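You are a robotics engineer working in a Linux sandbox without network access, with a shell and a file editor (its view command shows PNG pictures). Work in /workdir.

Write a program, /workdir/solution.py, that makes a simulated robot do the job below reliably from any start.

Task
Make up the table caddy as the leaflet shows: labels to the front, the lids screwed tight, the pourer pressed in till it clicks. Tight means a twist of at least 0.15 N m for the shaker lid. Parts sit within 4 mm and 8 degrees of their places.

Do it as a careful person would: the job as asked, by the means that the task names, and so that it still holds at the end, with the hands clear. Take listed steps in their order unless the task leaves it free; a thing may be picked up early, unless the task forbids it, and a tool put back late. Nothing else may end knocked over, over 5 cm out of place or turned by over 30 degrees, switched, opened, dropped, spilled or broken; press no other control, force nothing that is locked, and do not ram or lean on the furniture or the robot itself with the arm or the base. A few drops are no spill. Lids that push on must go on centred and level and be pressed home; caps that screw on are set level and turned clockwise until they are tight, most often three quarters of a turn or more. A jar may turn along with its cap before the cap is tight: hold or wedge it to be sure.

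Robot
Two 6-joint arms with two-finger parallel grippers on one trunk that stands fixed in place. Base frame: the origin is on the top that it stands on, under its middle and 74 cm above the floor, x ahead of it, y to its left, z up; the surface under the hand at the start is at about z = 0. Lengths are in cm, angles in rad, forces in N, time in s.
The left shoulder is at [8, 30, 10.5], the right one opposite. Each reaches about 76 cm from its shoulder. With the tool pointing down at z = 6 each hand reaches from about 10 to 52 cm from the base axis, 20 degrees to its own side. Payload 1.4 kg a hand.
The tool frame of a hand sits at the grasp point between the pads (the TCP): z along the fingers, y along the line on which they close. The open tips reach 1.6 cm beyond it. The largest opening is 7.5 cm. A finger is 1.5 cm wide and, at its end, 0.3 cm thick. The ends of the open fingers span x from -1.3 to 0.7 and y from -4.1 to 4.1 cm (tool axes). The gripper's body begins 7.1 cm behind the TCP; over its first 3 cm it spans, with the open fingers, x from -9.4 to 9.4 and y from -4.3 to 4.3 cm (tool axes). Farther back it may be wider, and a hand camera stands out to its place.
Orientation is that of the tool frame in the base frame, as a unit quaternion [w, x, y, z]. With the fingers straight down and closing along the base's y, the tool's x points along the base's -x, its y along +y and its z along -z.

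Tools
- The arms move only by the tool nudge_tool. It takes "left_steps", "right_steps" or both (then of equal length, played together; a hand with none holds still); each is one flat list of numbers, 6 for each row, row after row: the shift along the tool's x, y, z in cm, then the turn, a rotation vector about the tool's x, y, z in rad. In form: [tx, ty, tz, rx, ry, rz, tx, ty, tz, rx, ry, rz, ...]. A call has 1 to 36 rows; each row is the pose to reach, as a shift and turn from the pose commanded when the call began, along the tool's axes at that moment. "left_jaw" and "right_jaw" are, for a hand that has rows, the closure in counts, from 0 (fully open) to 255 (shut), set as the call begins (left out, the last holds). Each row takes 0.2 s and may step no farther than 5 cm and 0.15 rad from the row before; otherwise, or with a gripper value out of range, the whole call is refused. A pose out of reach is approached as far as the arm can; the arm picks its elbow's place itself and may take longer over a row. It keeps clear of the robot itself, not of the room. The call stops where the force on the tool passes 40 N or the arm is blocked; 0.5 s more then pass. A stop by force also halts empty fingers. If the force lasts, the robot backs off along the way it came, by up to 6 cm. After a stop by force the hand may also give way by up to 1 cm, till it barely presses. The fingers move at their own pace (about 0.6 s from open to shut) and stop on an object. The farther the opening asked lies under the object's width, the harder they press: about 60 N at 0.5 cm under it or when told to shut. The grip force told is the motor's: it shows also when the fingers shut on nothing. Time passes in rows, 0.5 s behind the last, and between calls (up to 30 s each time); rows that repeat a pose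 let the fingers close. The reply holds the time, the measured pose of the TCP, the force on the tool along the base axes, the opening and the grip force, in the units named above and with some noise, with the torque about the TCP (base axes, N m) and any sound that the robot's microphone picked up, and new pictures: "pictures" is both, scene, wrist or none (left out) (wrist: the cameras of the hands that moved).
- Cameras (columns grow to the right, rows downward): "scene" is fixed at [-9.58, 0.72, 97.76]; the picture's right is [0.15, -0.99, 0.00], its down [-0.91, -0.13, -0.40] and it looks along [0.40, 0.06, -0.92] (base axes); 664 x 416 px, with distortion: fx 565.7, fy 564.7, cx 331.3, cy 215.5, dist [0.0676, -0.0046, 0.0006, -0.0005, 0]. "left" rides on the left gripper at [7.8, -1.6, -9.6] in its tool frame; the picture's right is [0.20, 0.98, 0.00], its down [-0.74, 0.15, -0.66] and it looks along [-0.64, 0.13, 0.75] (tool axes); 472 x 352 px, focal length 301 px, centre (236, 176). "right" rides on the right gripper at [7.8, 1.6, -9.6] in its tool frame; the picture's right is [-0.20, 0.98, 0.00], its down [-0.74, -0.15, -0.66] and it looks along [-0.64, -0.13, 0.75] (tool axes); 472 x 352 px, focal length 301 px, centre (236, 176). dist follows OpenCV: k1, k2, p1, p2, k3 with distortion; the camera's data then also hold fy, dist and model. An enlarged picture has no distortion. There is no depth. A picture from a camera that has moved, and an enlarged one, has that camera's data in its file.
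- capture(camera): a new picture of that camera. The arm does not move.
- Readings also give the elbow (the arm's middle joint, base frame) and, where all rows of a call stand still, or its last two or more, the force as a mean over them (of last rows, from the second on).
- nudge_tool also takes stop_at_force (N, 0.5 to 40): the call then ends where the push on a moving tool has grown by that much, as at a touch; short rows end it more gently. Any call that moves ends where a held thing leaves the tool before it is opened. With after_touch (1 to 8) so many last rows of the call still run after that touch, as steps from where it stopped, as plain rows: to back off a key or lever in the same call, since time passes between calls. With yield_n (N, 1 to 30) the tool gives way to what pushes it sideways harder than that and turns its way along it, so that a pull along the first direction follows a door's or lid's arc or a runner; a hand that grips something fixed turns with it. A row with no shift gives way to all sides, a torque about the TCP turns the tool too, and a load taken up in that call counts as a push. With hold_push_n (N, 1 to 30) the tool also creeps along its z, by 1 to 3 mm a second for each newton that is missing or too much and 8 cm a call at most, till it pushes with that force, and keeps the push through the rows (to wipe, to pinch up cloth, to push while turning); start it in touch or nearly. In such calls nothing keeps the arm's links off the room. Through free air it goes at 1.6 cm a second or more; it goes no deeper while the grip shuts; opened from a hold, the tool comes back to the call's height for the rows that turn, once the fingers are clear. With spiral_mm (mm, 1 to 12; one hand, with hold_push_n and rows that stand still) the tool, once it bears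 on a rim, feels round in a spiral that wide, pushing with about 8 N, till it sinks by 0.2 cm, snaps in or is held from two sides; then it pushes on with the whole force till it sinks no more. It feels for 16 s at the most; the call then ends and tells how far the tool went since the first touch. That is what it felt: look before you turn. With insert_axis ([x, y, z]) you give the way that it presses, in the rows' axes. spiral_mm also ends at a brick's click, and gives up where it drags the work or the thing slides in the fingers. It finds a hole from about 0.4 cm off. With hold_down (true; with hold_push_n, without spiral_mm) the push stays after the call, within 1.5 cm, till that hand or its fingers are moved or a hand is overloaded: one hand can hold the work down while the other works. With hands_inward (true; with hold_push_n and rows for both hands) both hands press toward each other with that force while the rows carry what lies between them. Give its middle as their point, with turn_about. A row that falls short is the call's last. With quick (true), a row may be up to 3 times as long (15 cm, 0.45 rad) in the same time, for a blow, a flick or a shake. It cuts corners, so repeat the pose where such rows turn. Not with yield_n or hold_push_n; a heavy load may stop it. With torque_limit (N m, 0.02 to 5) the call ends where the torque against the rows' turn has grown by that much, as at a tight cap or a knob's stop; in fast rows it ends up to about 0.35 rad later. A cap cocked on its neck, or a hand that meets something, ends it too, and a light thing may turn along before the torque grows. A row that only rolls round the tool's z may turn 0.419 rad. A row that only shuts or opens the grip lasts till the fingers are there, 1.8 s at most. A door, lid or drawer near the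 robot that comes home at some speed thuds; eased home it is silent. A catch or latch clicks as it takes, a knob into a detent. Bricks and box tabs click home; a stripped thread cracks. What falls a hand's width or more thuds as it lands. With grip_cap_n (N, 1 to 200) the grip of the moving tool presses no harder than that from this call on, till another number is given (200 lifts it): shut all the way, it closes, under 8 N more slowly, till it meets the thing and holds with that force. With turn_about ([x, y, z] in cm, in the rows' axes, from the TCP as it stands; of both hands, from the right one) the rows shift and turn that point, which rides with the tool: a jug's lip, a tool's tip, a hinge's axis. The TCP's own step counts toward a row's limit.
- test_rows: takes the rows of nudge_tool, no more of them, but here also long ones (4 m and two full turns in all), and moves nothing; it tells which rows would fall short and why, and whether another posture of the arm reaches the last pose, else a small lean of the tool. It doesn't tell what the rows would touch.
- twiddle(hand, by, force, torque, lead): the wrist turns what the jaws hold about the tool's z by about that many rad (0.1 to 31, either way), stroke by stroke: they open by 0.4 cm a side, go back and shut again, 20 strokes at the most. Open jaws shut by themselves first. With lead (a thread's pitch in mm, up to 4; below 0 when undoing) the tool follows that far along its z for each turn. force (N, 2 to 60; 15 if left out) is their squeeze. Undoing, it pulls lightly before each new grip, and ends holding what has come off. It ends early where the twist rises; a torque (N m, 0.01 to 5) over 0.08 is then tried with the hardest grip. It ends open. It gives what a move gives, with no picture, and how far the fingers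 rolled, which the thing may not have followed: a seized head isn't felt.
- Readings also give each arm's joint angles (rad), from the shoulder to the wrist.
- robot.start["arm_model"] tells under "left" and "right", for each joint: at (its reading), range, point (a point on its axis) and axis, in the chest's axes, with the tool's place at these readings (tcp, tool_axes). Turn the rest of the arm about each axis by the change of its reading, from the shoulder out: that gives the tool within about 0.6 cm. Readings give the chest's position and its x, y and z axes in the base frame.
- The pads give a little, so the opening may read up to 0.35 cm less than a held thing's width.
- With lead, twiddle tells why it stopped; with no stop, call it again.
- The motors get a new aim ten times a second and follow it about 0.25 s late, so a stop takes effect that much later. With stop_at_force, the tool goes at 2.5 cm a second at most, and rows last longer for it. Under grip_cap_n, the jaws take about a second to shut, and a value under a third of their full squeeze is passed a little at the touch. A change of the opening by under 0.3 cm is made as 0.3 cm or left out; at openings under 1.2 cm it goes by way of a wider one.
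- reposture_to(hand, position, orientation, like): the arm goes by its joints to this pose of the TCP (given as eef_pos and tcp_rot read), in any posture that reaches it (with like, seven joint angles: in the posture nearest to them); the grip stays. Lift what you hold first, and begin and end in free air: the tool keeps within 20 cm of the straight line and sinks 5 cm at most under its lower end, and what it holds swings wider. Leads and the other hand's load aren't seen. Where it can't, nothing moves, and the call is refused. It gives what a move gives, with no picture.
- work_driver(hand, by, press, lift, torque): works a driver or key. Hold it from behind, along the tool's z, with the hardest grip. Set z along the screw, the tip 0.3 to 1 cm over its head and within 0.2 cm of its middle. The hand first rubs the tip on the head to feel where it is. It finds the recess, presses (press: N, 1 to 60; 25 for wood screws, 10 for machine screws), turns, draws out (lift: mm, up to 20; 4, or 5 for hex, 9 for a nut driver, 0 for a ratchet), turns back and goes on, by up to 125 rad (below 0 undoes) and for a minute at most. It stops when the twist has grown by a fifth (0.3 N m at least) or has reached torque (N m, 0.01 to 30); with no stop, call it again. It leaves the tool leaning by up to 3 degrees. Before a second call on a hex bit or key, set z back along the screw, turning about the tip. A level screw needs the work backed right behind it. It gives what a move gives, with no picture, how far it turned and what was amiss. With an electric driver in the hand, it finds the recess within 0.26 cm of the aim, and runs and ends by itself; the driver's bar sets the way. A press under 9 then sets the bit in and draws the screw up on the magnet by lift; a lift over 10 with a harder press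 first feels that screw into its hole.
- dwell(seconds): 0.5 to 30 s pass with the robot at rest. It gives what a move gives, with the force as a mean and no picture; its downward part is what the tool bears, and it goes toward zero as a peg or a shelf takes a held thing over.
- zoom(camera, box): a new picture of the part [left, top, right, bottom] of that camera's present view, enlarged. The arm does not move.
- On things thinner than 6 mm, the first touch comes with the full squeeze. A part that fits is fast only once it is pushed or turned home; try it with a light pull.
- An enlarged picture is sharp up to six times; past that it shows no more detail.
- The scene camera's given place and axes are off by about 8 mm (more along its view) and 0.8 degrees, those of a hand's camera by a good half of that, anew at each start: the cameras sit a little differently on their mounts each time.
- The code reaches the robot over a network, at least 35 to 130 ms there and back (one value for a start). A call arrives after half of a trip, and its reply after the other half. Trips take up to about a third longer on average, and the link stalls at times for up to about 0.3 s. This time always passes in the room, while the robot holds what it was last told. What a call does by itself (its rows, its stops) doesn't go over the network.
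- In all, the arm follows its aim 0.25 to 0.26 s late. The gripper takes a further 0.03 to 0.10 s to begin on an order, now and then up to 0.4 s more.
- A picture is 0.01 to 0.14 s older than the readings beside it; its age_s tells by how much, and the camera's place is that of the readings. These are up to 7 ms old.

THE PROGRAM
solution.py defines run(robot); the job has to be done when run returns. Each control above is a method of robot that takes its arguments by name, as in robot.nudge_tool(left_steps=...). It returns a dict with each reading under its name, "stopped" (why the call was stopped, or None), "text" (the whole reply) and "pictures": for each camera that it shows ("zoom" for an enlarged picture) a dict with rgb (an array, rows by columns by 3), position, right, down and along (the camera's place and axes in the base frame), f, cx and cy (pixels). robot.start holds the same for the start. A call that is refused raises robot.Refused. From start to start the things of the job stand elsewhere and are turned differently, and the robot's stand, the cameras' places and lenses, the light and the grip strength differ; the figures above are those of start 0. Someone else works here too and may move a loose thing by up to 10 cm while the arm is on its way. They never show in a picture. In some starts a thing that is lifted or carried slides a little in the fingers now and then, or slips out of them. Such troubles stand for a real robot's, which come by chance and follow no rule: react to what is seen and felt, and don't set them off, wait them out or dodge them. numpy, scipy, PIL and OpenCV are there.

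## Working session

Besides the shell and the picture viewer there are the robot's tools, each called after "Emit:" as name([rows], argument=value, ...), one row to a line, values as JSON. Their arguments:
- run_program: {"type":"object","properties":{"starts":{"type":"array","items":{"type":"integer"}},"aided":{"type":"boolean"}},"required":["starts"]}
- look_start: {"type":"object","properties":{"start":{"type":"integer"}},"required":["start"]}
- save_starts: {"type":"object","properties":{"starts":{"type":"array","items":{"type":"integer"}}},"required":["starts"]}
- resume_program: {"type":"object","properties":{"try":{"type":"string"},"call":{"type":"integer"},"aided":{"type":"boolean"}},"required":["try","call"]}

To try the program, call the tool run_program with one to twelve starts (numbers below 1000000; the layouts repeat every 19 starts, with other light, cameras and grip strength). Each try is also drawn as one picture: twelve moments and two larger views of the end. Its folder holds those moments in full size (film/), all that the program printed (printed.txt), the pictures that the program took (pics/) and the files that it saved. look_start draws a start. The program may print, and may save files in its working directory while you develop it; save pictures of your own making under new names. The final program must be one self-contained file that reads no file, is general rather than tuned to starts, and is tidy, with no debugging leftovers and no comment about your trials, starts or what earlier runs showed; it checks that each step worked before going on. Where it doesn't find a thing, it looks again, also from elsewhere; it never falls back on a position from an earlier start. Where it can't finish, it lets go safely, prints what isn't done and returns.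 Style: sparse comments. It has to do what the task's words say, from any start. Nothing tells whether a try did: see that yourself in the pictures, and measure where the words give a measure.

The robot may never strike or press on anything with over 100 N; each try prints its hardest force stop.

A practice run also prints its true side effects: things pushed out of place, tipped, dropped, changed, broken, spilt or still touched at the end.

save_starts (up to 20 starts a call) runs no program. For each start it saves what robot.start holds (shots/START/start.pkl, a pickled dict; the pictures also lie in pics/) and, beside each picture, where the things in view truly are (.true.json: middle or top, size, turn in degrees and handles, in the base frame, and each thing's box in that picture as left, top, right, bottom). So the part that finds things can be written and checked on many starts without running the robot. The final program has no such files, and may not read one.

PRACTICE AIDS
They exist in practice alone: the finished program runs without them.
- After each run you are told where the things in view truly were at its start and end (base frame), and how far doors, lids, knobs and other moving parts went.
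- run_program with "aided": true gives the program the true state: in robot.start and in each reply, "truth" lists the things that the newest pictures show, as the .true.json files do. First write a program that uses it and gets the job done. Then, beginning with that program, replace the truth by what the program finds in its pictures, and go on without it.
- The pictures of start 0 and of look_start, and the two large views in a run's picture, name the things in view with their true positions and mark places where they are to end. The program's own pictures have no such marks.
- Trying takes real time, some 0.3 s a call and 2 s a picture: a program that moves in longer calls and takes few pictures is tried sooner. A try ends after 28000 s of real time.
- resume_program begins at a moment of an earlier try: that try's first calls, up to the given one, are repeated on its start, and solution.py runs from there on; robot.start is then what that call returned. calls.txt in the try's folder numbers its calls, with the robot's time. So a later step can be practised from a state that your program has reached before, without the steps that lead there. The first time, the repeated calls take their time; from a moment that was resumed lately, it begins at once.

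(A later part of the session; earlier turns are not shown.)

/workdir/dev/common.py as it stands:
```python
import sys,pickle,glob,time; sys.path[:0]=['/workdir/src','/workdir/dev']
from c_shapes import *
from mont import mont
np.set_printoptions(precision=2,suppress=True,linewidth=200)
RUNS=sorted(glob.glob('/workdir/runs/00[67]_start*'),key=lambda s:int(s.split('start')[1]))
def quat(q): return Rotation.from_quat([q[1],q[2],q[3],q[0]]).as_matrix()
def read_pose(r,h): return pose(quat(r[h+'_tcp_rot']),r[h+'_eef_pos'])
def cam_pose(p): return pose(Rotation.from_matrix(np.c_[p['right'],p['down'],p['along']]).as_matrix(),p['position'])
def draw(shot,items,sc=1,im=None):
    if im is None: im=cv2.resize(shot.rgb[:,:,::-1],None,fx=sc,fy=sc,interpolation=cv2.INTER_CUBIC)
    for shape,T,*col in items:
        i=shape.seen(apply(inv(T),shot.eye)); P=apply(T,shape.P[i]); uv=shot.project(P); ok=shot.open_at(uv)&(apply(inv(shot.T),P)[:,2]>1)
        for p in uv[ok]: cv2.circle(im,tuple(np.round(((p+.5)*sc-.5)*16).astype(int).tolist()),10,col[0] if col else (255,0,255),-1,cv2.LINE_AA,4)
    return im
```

```bash
cd /workdir && cat src/j_hands.py src/k_job.py; cat dev/harness.py dev/x5.py dev/build.py dev/sub.py dev/off.py dev/ov.py
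```

```text
from i_plan import *  # BUILD


# ---------------------------------------------------------------- handling things

class Hands(Bench):
    """Taking, carrying and setting down, each checked by sight."""

    def glance(self, arm):
        return screen_off(arm.look(), self.room.things)

    def pick(self, thing, leg):
        arm, holds = self.use(leg.arm), HOLDS[thing.kind]
        G, width, standoff = holds.G[leg.hold], holds.width[leg.hold], holds.standoff[leg.hold]
        arm.jaws(min(width + SPARE + 3 * apart(thing.T, leg.start)[1], FULL_OPENING))
        Q = arm.solve(backed(leg.start @ G, standoff + np.array([1.5, 0.7, 0])))
        good = (arm.leeway(Q) > 0.03) & (arm.gaps(np.nan_to_num(Q)) > arm.margin)
        arm.travel(Q[good.argmax() if good.any() else -1])
        shot = self.glance(arm)
        fit = coloured(thing, track(thing, thing.T, shot, on_table(thing, thing.T, 0.4, 0.2, 0.015, 0.05)), [shot])
        say("   pregrasp %.2f %.2f %.0f" % (merit(fit), fit.colour, fit.amount), fit.T[:3, 3] - thing.T[:3, 3], shot=shot, fits=[(thing, fit.T)])  # DEBUG
        if merit(fit) < 0.5:
            raise Trouble(f"the {thing.name} is no longer where it was")
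        T = fit.T @ inv(thing.T) @ leg.start @ G
        arm.glide(backed(T, standoff))
        arm.settle(backed(T, standoff), 0.15, 2)
        if arm.glide(T, 0.8) or apart(arm.tool(), T)[0] > 0.7:
            arm.glide(backed(T, standoff))
            raise Trouble(f"the hand met something on its way to the {thing.name}")
        arm.settle(T, 0.08, 4)
        arm.jaws(0)
        say("   shut", arm=arm, T=T)  # DEBUG
        if not -0.45 < arm.opening - width < 0.25:
            self.release(arm, width, standoff)
            raise Trouble(f"the jaws did not close well on the {thing.name}")
        arm.held, arm.grip, arm.hold, arm.clasp = thing, inv(G), leg.hold, arm.opening
        stopped = arm.glide(raised(T, LIFT + 0.3), 0.7)
        if stopped:
            raise Trouble(f"the {thing.name} could not be lifted: {stopped}")
        self.check_hold(arm)

    def check_hold(self, arm):
        """Measures how a thing sits in the fingers; gives the picture."""
        thing = arm.held
        if arm.emptied():
            raise Trouble(f"the {thing.name} slipped out of the fingers")
        shot = self.glance(arm)
        tool = arm.tool(shot.q, shot.way)
        T = tool @ arm.grip
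        for scale in (1, 3):
            prior = spread(thing, T, tool, 0.2 * scale, 0.06, 0.2 * scale, 0.012, 0.05 * scale, 0.012)
            fit = coloured(thing, track(thing, T, shot, prior), [shot])
            say("   hold %.2f %.2f %.0f" % (merit(fit), fit.colour, fit.amount), untwist(inv(tool) @ fit.T @ inv(arm.grip)) * (1, 1, 1, 57, 57, 57), shot=shot, fits=[(thing, fit.T)])  # DEBUG
            if merit(fit) > 0.55:
                arm.grip, thing.T = inv(tool) @ fit.T, fit.T
                return screen_off(shot, self.room.things)
        raise Trouble(f"the {thing.name} cannot be made out in the fingers")

    def poise(self, arm, T, hover, locate):
        """Carries a thing to a height over its place T, which locate finds anew in each picture.

        Gives the tool's pose for that place.
        """
        arm.travel(arm.solve(raised(T @ inv(arm.grip), hover)))
        for _ in range(5):
            T = locate(self.check_hold(arm))
            tool = (arm.held.alike(T) if arm.held.kind.round else T) @ inv(arm.grip)
            far, turned = apart(arm.tool(), raised(tool, hover))
            say("   poise", arm=arm, T=raised(tool, hover))  # DEBUG
            if far < 0.3 and turned < 0.025:
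                return tool
            if arm.gaps(arm.line(arm.tool(), tool)[-1:])[0] < -0.1 or arm.glide(raised(tool, hover)):
                break
            arm.settle(raised(tool, hover), 0.1, 3)
        raise Trouble(f"the {arm.held.name} could not be brought over its place")

    def feed(self, arm, tool, rim, bite, pitch):
        """Feels a thing by bite into an opening whose rim it meets so high over the tool pose; gives that pose, corrected."""
        over = rim + 0.35
        for k in range(13):
            T = shift(pitch * np.sqrt(k) * np.array([np.cos(2.4 * k), np.sin(2.4 * k), 0])) @ tool
            arm.settle(raised(T, over), 0.04)
            say("   over", arm=arm, T=raised(T, over))  # DEBUG
            for height in np.linspace(over, rim - bite, 4)[1:]:
                arm.settle(raised(T, height), 0, 1)
                say("   feed", arm=arm, T=raised(T, height))  # DEBUG
            reached = arm.tool()[2, 3] - T[2, 3]
            if arm.emptied():
                break
            if reached < rim - bite + 0.3:
                return T
            over = reached + 0.45
            arm.glide(raised(T, over))
        raise Trouble(f"the {arm.held.name} does not go in")

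    def release(self, arm, width, standoff):
        arm.held = None
        arm.jaws(min(width + SPARE - 0.4, FULL_OPENING))
        arm.withdraw(standoff)

    def let_go(self, arm, T):
        """Leaves the held thing at T."""
        holds, thing = HOLDS[arm.held.kind], arm.held
        self.release(arm, holds.width[arm.hold], holds.standoff[arm.hold] + 0.5)
        thing.T = T

    def set_down(self, arm, T):
        tool = self.poise(arm, T, 2.0, lambda shot: T)
        arm.glide(raised(tool, 0.4), 0.5)
        arm.settle(raised(tool, 0.4), 0.1, 2)
        arm.settle(raised(tool, -0.2), 0, 1)
        say("   down", arm=arm, T=tool)  # DEBUG
        self.let_go(arm, T)

    def spot_caddy(self, shot):
        fit = track(self.caddy, self.caddy.T, shot, spread(self.caddy, self.caddy.T, self.caddy.T, 0.3, 0.3, 0.15, 0.006, 0.006, 0.015))
        say("   caddy %.2f %.0f" % (fit.support, fit.amount), untwist(inv(self.caddy.T) @ fit.T) * (1, 1, 1, 57, 57, 57), shot=shot, fits=[(self.caddy, fit.T)])  # DEBUG
        if fit.support < 0.55 or fit.amount < 30:
            raise Trouble("the caddy is no longer where it was")
        return fit.T
from j_hands import *  # BUILD


# ---------------------------------------------------------------- the job

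LID_TOUCH, LID_HOME, POURER_HOME, SIGN_FOOT = 7.6, 7.0, 11.2, 1.0
TURN, PITCH, TIGHT = 0.04, 0.045, 0.4


def stroke(arm, T, G, skip):
    """The longest run of tool poses by which an arm can turn a lid at T clockwise with the hold G."""
    tools = T @ spin(2, -np.arange(0, 4 * np.pi, TURN)) @ G
    Q = arm.solve(np.array([tools, raised(tools, 1.2), raised(tools, -1.2)]))
    good = np.flatnonzero((arm.leeway(Q).min(0) > 0.03) & (arm.gaps(np.nan_to_num(Q[0]), 6.2, skip, alone=True) > 0.5))
    return tools[max(np.split(good, np.flatnonzero(np.diff(good) > 1) + 1), key=len)]


def stroke_costs(arm, T, skip):
    holds = HOLDS[LID]
    cost = np.full(len(holds.G), np.inf)
    for tilt in (-30, -15, 0, 15):
        angle = TURN * len(stroke(arm, T, holds.G[holds.tilt == tilt][0], skip))
        cost[holds.tilt == tilt] = 5 * ramp(angle, 4, 1) + abs(tilt) / 30 if angle > 0.9 else np.inf
    return cost


class Job(Hands):
    """The leaflet's steps."""

    def fetch(self, thing, goal, whim):
        """Ends with a thing in a hand that can bring it to its goal."""
        for _ in range(5):
            self.inspect(thing)
            leg = plan(self.arms, thing, goal if thing.faced or thing.name not in PRINT else None, whim)
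            say(" leg", versus(thing), leg.arm.side, "tilt %.0f w%.1f cost %.1f" % (HOLDS[thing.kind].tilt[leg.hold], HOLDS[thing.kind].width[leg.hold], leg.cost), "final" if leg.final else leg.end[:3, 3])  # DEBUG
            self.leg = leg  # DEBUG
            self.pick(thing, leg)
            if leg.final:
                return leg
            self.set_down(leg.arm, leg.end)
        raise Trouble(f"the {thing.name} cannot be turned the right way")

    def gauge(self, thing):
        """Measures a thing that has been put in its place."""
        shots = []
        for _ in range(4):
            shots.append(self.close_up(thing, shots))
            fit = fuse(thing, thing.T, shots[-2:])
            say("   gauge %.2f" % merit(fit), shot=shots[-1], fits=[(thing, fit.T)])  # DEBUG
            if len(shots) > 1 and merit(fit) > LIKELY:
                return thing.move_to(fit.T)
        raise Trouble(f"the {thing.name} is not where it was put")

    def spot(self, thing, shot):
        fit = coloured(thing, track(thing, thing.T, shot, on_table(thing, thing.T, 0.15, 0.08, 0.008, 0.03)), [shot])
        say("   spot %.2f %.0f" % (merit(fit), fit.amount), fit.T[:3, 3] - thing.T[:3, 3], shot=shot, fits=[(thing, fit.T)])  # DEBUG
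        if merit(fit) < 0.45:
            raise Trouble(f"the {thing.name} is no longer where it was")
        return fit.T

    def pocket(self, jar, whim):
        place = shift((POCKET_X, POCKETS[jar.name], POCKET_FLOOR))
        if not sits(jar, self.caddy.T @ place, 1.0):
            goal = Goal(self.caddy.T @ place, 3.0)
            arm = self.fetch(jar, goal, whim).arm
            tool = self.poise(arm, goal.T, goal.hover, lambda shot: self.spot_caddy(shot) @ place)
            tool = self.feed(arm, tool, CADDY_TOP - POCKET_FLOOR, 0.9, 0.12)
            for height in (0.7, 0.2, -0.2):
                arm.settle(raised(tool, height), 0, 1)
            say("   floor", arm=arm, T=tool)  # DEBUG
            if arm.tool()[2, 3] > tool[2, 3] + 0.35:
                raise Trouble(f"the {jar.name} sticks in its pocket")
            self.let_go(arm, goal.T)
        jar.faced = False
        self.inspect(jar)
        if not (jar.faced and sits(jar, self.caddy.T @ place)):
            raise Trouble(f"the {jar.name} does not sit right")

    def cap(self, jar, whim):
        start, lids = raised(jar.T, LID_TOUCH), [thing for thing in self.room.things if thing.kind is LID]
        lid = min(lids, key=lambda lid: norm(lid.middle - start[:3, 3]) + 99 * (lid.middle[2] > 7))
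        goal = Goal(start, 1.4, lambda arm: stroke_costs(arm, start, (jar, lid)))
        arm = self.fetch(lid, goal, whim).arm
        first = stroke(arm, start, inv(arm.grip), (jar, lid))[3] @ arm.grip
        tool = self.poise(arm, first, goal.hover, lambda shot: raised(self.spot(jar, shot), LID_TOUCH))
        arm.settle(raised(tool, 0.8), 0.04)
        for height in (0.4, 0.0, -0.3):
            arm.settle(raised(tool, height), 0, 1)
            say("   seat", arm=arm, T=tool)  # DEBUG
        lid.T = tool @ arm.grip
        self.screw(arm, jar, lid)
        self.gauge(lid)
        say(" capped", versus(lid), (inv(jar.T) @ lid.T)[:3, 3])  # DEBUG

    def screw(self, arm, jar, lid):
        """Turns a lid that is held on its jar till it is tight, pressing on it so that the caddy stays put."""
        G, arm.held, snug = inv(arm.grip), None, False
        for _ in range(14):
            tools = stroke(arm, lid.T, G, (jar, lid))
            k, sunk = apart(arm.tool(), tools)[1].argmin(), 0.0
            if arm.opening > 5:
                arm.play(arm.solve(tools[k::-3]))
                arm.settle(tools[0], 0.08, 3)
                arm.jaws(0)
                k = 0
            while k < len(tools) - 1 and not arm.emptied():
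                part = tools[[k + 1] * 3] if snug else tools[k + 1:k + 37]
                sunk = min(sunk + PITCH * TURN * len(part), lid.T[2, 3] - jar.T[2, 3] - LID_HOME)
                stopped = arm.play(arm.solve(raised(part, -sunk - (1.2 if snug else 0.5))), torque_limit=0.6 if snug else 0.15)
                k = apart(arm.tool(arm.aimed()), tools)[1].argmin()
                torque = arm.reply[arm.side + "_wrist_torque"][2]
                say("   turn", k, "%.2f" % sunk, arm=arm, T=raised(tools[k], -sunk))  # DEBUG
                if snug and (torque > TIGHT or stopped):
                    k = apart(arm.tool(), tools)[1].argmin()
                    lid.T = raised(tools[k], -sunk) @ inv(G) @ spin(2, 0.09)
                    arm.glide(lid.T @ G, 0.4)
                    return self.release(arm, 4.4, 3.0)
                snug = snug or stopped or torque > 0.18
            lid.T = raised(lid.T, -sunk)
            arm.glide(raised(tools[k], -sunk), 0.6)
            arm.jaws(6)
            G = HOLDS[LID].G[arm.hold]
        raise Trouble("the lid does not take")

    def plug(self, cruet, pourer, whim):
        goal = Goal(raised(cruet.T, POURER_HOME), 2.3, lambda arm: np.where(HOLDS[POURER].usual, 0, np.inf))
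        leg = self.fetch(pourer, goal, whim)
        arm = leg.arm
        tool = self.poise(arm, leg.end, goal.hover, lambda shot: raised(self.spot(cruet, shot), POURER_HOME))
        tool = self.feed(arm, tool, 1.3, 1.1, 0.1)
        for _ in range(20):
            arm.settle(raised(tool, arm.tool()[2, 3] - tool[2, 3] - 0.45), 0, 1, 0.4)
            say("   press", arm=arm, T=tool)  # DEBUG
            if arm.reply.get("heard") or arm.reply[arm.side + "_force"][2] > 32:
                break
        clicked = arm.reply.get("heard")
        arm.glide(tool)
        self.let_go(arm, goal.T)

    def post(self, sign, whim):
        place = shift((*SLOT[:2], SIGN_FOOT))
        goal = Goal(self.caddy.T @ place, SLOT[2] - SIGN_FOOT + 0.9)
        leg = self.fetch(sign, goal, whim)
        arm, place = leg.arm, inv(self.caddy.T) @ leg.end
        tool = self.poise(arm, leg.end, goal.hover, lambda shot: self.spot_caddy(shot) @ place)
        tool = self.feed(arm, tool, SLOT[2] - SIGN_FOOT, 0.9, 0.07)
        for height in np.arange(2.0, -1.1, -0.5):
            arm.settle(raised(tool, height), 0, 1)
            say("   sink", arm=arm, T=raised(tool, height))  # DEBUG
        self.let_go(arm, leg.end)
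        self.gauge(sign)


def sits(thing, T, tolerance=0.33):
    far, turned = apart(thing.T, thing.alike(T) if thing.kind.round else T)
    return far < tolerance and turned < tolerance / 3
import pickle,time as _time,traceback,os
np.set_printoptions(precision=2,suppress=True,linewidth=200)
FULL={'cheese':'cheese shaker','chilli':'chilli shaker','oregano':'oregano shaker','oil':'oil cruet','lid':'shaker lid','pourer':'oil pourer','sign':'table number sign','rest':'sign rest','leaflet':'caddy leaflet','caddy':'table caddy','board':'parts board'}
KINDS=dict(PARTS,caddy=CADDY,leaflet=LEAFLET,board=BOARD,cup=CUP,rest=REST)
SHOTS=[]; LINES=[]; LOUD=globals().get('LOUD',1)
class Logged:
    def __init__(s,robot):
        s._r=robot; s.start=robot.start; s.Refused=robot.Refused; s.log=[('start',{},dict(robot.start))]; s.truth=[]; s._t(robot.start)
    def _t(s,r):
        new=[t for t in r.get('truth') or [] if 'size' in t]
        s.truth=[o for o in s.truth if not any(t['name']==o['name'] and ('lid' not in t['name'] or norm(np.subtract(t['centre'],o['centre']))<3) for t in new)]+new
    def __getattr__(s,n):
        def f(**k):
            r=getattr(s._r,n)(**k); s._t(r); s.log.append((n,k,{a:b for a,b in r.items() if a!='pictures'}))
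            odd=[l for l in r['text'].split('\n') if any(w in l.lower() for w in('sound','heard','click','thud','stopped','out of reach','crack'))]
            if odd: say('  !',' '.join(odd)[:200])
            return {a:b for a,b in r.items() if a!='truth'}
        return f
def versus(th):
    ts=[t for t in ROBOT.truth if th.name in FULL and t['name'].endswith(FULL[th.name])]
    tilt=np.degrees(np.arccos(np.clip(th.T[2,2],-1,1))); own='%s %s t%.0f y%.0f'%(th.name,th.middle.round(1),tilt,np.degrees(np.arctan2(th.T[1,0],th.T[0,0])))
    if not ts: return own
    t=min(ts,key=lambda t:norm(th.middle-t['centre'])); d=th.middle-t['centre']
    yaw=np.degrees(wrap(np.arctan2(th.T[1,0],th.T[0,0])-np.radians(t['yaw']+90),2*np.pi if th.faced else np.pi/2)) if t['tilt']<30 and not th.kind.round else 0
    bad=norm(d[:2] if th.name in('board','caddy') else d)>.4 or abs(tilt-t['tilt'])>4 or abs(yaw)>4
    return '%s%s d%s t%.0f/%d y%.0f%s'%('BAD ' if bad else '',th.name,d.round(2),tilt,t['tilt'],yaw,' faced' if th.faced else '')
def strip(s): return dict(rgb=s.rgb,f=s.f,cx=s.c[0]+.5,cy=s.c[1]+.5,T=s.T,covered=s.covered,side=s.arm.side,tint=getattr(s.arm,'tint',None))
def say(*a,arm=None,T=None,shot=None,fits=()):
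    a=list(a)
    if arm:
        r,h=arm.reply,arm.side; a+=['F',r[h+'_force'],'Mz',r[h+'_wrist_torque'][2],'op',r[h+'_opening']]
        if T is not None: a+=['err',arm.tool()[:3,3]-T[:3,3],'%.1f'%(57.3*apart(arm.tool(),T)[1])]
    if shot is not None:
        SHOTS.append((len(ROBOT.log)-1,a[0].strip(),strip(shot),[(t.name,T) for t,T in fits],list(ROBOT.truth))); a+=['#%d'%(len(SHOTS)-1)]
        if ROBOT.truth: a+=[versus(Thing(t.name,t.kind,T,t.faced)) for t,T in fits]
    line=' '.join(map(str,a)); LINES.append('%d %s'%(len(ROBOT.log)-1,line))
    if len(line)-len(line.lstrip())<=LOUD: print(LINES[-1])
def snap(b,tag):
    n=len(ROBOT.log)-1+globals().get('BASE',0)
    arms=[{k:getattr(a,k) for k in('errors','way','aim','seat','tint','margin','grip','hold','clasp') if hasattr(a,k)}|dict(held=a.held and b.room.things.index(a.held),lens=dict(rgb=a.lens.rgb,f=a.lens.f,cx=a.lens.c[0]+.5,cy=a.lens.c[1]+.5)) for a in b.arms]
    pickle.dump(dict(n=n,arms=arms,things=[(t.name,t.T,t.faced) for t in b.room.things]),open(f'snap_{tag}.pkl','wb')); print('snap',tag,'call',n)
def restore(cls,robot,path):
    global BASE
    D=pickle.load(open(path,'rb')); BASE=D['n']
    pics={h:dict(d['lens'],right=[1,0,0],down=[0,1,0],along=[0,0,1],position=[0,0,0]) for h,d in zip(SIDES,D['arms'])}
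    robot.start=dict(robot.start,pictures=pics); b=cls(robot)
    for n,T,f in D['things']: b.room.add(Thing(n,KINDS[n],T,f))
    b.caddy=b.room['caddy']; x,y=b.caddy.T[:2,3]; b.room.fence(x+36,y+63,y-76)
    for a,d in zip(b.arms,D['arms']):
        for k,v in d.items():
            if k not in('lens','held'): setattr(a,k,v)
        a.postures=a.stances(); a.held=d['held'] and b.room.things[d['held']]
    return b
_run=run
_init=Job.__init__
def _i(s,r):
    global JOB
    JOB=s; _init(s,r)
Job.__init__=_i
def run(robot):
    global ROBOT
    ROBOT=R=Logged(robot); t=_time.process_time()
    try: _run(R)
    except Exception:
        print(' < '.join('%s:%d'%(f.name,f.lineno) for f in traceback.extract_tb(__import__('sys').exc_info()[2])[::-1]),traceback.format_exc().split('\n')[-2]); snap(JOB,'end')
    finally:
        print('calls',len(R.log),'cpu %.0f'%(_time.process_time()-t)); pickle.dump(R.log,open('log.pkl','wb')); pickle.dump(SHOTS,open('shots.pkl','wb')); open('lines.txt','w').write('\n'.join(LINES)+'\n')
LOUD=1
def run(robot):
    b=restore(Job,robot,'/workdir/runs/018_start4/snap_oil.pkl')
    b.plug(b.room['oil'],b.room['pourer'],0); snap(b,'pourer')
    b.post(b.room['sign'],0)
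    for a in b.arms: a.park()
import sys,glob,re
# build.py [extra files...]: joins src/*.py (and the extras) into solution.py
parts=[open(f).read() for f in sorted(glob.glob('/workdir/src/*.py'))+sys.argv[1:]]
imports=[]; out=[]
for i,p in enumerate(parts):
    lines=[l for l in p.split('\n') if not l.endswith('# BUILD') and (sys.argv[1:] or not l.endswith('# DEBUG'))]
    if 0<i<len(parts)-len(sys.argv[1:]):
        imports+=[l for l in lines if re.match(r'(from|import) ',l)]; lines=[l for l in lines if not re.match(r'(from|import) ',l)]
    out.append('\n'.join(lines).strip('\n'))
a='from scipy.spatial.transform import Rotation'
out[0]=out[0].replace(a,'\n'.join(sorted(set(imports+[a]))))
open('/workdir/solution.py','w').write('\n\n\n'.join(out)+'\n')
def sub(f,a,b):
    f='/workdir/src/'+f if '/' not in f else f
    s=open(f).read(); assert s.count(a)==1,(f,a,s.count(a)); open(f,'w').write(s.replace(a,b))
def cut(f,a,b,new):
    f='/workdir/src/'+f if '/' not in f else f
    s=open(f).read(); assert s.count(a)==1,(f,a,s.count(a)); i=s.index(a); j=s.index(b,i+1) if b else len(s); open(f,'w').write(s[:i]+new+s[j:])
# offline state: b=load(run,snap,call)
from common import *
from k_job import *
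import builtins; builtins.say=lambda *a,**k:None; builtins.versus=lambda t:''
src=open('/workdir/dev/harness.py').read(); exec(src[:src.index('_run=run')].replace('def say','def _say'))
class R:
    Refused=RuntimeError
def load(run,snap,call=-1):
    r=R(); r.start=pickle.load(open(f'/workdir/runs/{run}/log.pkl','rb'))[call][2]; return restore(Job,r,f'/workdir/runs/{snap}.pkl')
# ov.py RUN scale cols idx.. : overlays of said shots
from common import *
from h_bench import *
KINDS=dict(PARTS,caddy=CADDY,leaflet=LEAFLET,board=BOARD,cup=CUP,rest=REST)
S=pickle.load(open(f'runs/{sys.argv[1]}/shots.pkl','rb')); ims=[]
for k in sys.argv[4:]:
    n,tag,d,fits,_=S[int(k.rstrip('r'))]; s=Shot(d,d['T']); s.covered=d['covered']
    im=draw(s,[] if k.endswith('r') else [(KINDS[n].shape,T) for n,T in fits],float(sys.argv[2])); cv2.putText(im,k+' '+tag[:20],(5,20),0,.6,(255,0,0),2); ims.append(im)
cv2.imwrite('v/a.png',mont(ims,int(sys.argv[3]),1))
```

```bash
cd /workdir && cat dev/m7.py | head -40; ls runs | tail -8; ls runs/021_start4; grep -n "sink\|gauge\|press\|heard" runs/021_start4/lines.txt | tail -30
```

```text
# m7.py name runs.. : coordinate descent of shape parameters on logged close shots
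from common import *
from k_job import *
FULL={'oil':'oil cruet','lid':'shaker lid','pourer':'oil pourer','sign':'table number sign'}
def oil(level=8.0,bottom=.38,half=2.05,shoulder=8.6,neck=1.17,foot=10.0,lip=12.25,top=12.5,nb=.08,cr=.82):
    contents = loft([(bottom, half, cr), (level, half, cr)])
    glass = loft([(-.03, 2.13, 0.82), (0.08, 2.3, .85), (shoulder, 2.3, .85), (foot, neck + nb)])
    shape = Shape(0.4).body(contents).body(glass, opaque=False, weight=0.5, crease=np.pi)
    shape.body(loft([(foot, neck), (lip, neck)]), opaque=False, weight=0.5, crease=np.pi)
    return shape.line(loft([(lip, neck)]), weight=0.4).line(loft([(top, neck)]), weight=0.2)
def pourer(z0=0.,r0=.8,r1=.9,c0=1.25,c1=2.47,c2=2.8,rc=1.25,r2=.9,s0=.42,s1=.23,tip=6.4):
    shape = Shape(0.2).body(loft([(c0, rc), (c1, rc), (c2, r2)]))
    return shape.body(loft([(c2, s0), (tip, s1)], 16)).body(loft([(z0, r0), (c0, r1)]), weight=0.5)
def lid(z0=0.,r=2.2,h1=1.44,h=1.8,r1=1.8): return Shape(0.3).body(loft([(z0,r),(h1,r),(h,r1)]))
def cham(lo,hi,b): return np.concatenate([block(np.add(lo,b*(1-e)),np.subtract(hi,b*(1-e))) for e in np.eye(3)])
def sign(t=.24,w=.97,z0=0.,z1=8.9,W=2.78,z2=14.15,tp=.24,b=.08):
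    b=max(b,.005)
    return Shape(.4).body(cham((-t,-w,z0),(t,w,z1+.3),b),crease=np.pi).body(cham((-tp,-W,z1),(tp,W,z2),b),crease=np.pi)
name=sys.argv[1]; kind=dict(PARTS)[name]; make=globals()[name]; D=[]
import inspect
P={k:v.default for k,v in inspect.signature(make).parameters.items()}; fixed=[]
for run in sys.argv[2:]:
  if '=' in run: k,v=run.split('='); P[k]=float(v); fixed.append(k); continue
  if run<'013': E=pickle.load(open(f'runs/{run}/see.pkl','rb')); S=[(0,'',d,[(n,T) for n,T in E['things'] if n==name],E['truth']) for n,d in E['close'] if n==name]
  else: S=pickle.load(open(f'runs/{run}/shots.pkl','rb'))
  for n,tag,d,fits,truth in S:
    if fits[0][0]!=name: continue
    T=fits[0][1]; t=min((t for t in truth if FULL[name] in t['name']),key=lambda t:norm(apply(T,kind.middle)-t['centre'])); s=Shot(d,d['T']); s.covered=d['covered']
    if norm(apply(T,kind.middle)-t['centre'])<.9: D.append((s,shift(t['centre']-apply(T,kind.middle))@T,t['centre']))
def sc(P,ray=.03):
    sh=make(**P); out=[]; al=[]
    for s,T,c in D:
        th=Thing(name,kind,T); r=unit(th.middle-s.eye); F=pose(Rotation.align_vectors([r],[UP])[0].as_matrix(),th.middle)
        f=fit_edges(sh,T,[s],spread(th,T,F,max(.08,ray),max(.08,ray),ray,.01,.01,.01),np.array([.15,.1,.06,.04,.04])*s.f/norm(th.middle-s.eye))
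        out.append(f.support); al.append(np.r_[(apply(f.T,kind.middle)-c)@r,apply(f.T,kind.middle)-c])
    return np.mean(out)*100,np.array(al)
print(len(D),sc(P)[0],sc(P,.3)[1].mean(0))
for st in (.07,.035,.02):
  for p in P:
    if p in fixed: continue
014_start4
015_start4
016_start4
017_start4
018_start4
019_start4
020_start4
021_start4
calls.txt
film
film.png
lines.txt
log.pkl
pics
printed.txt
shots.pkl
snap_pourer.pkl
solution.py
17:37    press F [0.9, 1.3, 3.5] Mz -0.03 op 2.35 err [ 0.01  0.05 -0.18] 0.3
18:38    press F [2.3, 1.7, 3.7] Mz 0.01 op 2.35 err [-0.03  0.06 -0.14] 0.5
19:39    press F [0.0, 0.5, 6.9] Mz -0.04 op 2.35 err [ 0.02  0.01 -0.2 ] 0.9
20:40    press F [-1.1, -1.4, 5.5] Mz 0.04 op 2.35 err [ 0.01  0.04 -0.23] 0.9
21:41    press F [-1.2, -2.0, 7.0] Mz 0.04 op 2.35 err [ 0.01  0.04 -0.26] 0.8
22:42    press F [-0.9, -0.5, 10.3] Mz 0.03 op 2.35 err [ 0.02  0.05 -0.27] 0.8
23:43    press F [-1.7, -0.8, 11.9] Mz 0.03 op 2.35 err [ 0.04  0.05 -0.31] 0.8
24:44   ! heard: snap
25:44    press F [0.0, -0.5, 13.9] Mz 0.03 op 2.35 err [ 0.01  0.04 -0.4 ] 0.5
42:82    sink F [0.7, -0.7, 1.6] Mz -0.02 op 0.41 err [ 0.04 -0.06  0.13] 0.1
43:83    sink F [0.0, -0.3, 0.6] Mz -0.01 op 0.41 err [ 0.04 -0.02  0.01] 0.2
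44:84    sink F [0.4, -0.7, 0.0] Mz 0.02 op 0.41 err [ 0.   -0.01 -0.  ] 0.2
45:85    sink F [0.6, -0.3, 0.8] Mz -0.02 op 0.41 err [ 0.03 -0.    0.02] 0.3
46:86    sink F [-0.5, -0.7, 0.4] Mz 0.01 op 0.41 err [ 0.04 -0.01 -0.04] 0.2
47:87    sink F [1.2, -0.3, 4.9] Mz -0.02 op 0.41 err [-0.   -0.01  0.24] 0.1
48:88    sink F [1.5, 0.3, 6.0] Mz 0.03 op 0.41 err [-0.09 -0.1   0.76] 0.9
49:92    gauge 0.93 #16 BAD sign d[ 0.44  0.22 -0.58] t3/3 y1 faced
50:94    gauge 0.96 #17 BAD sign d[ 0.34  0.05 -0.49] t3/3 y0 faced
```

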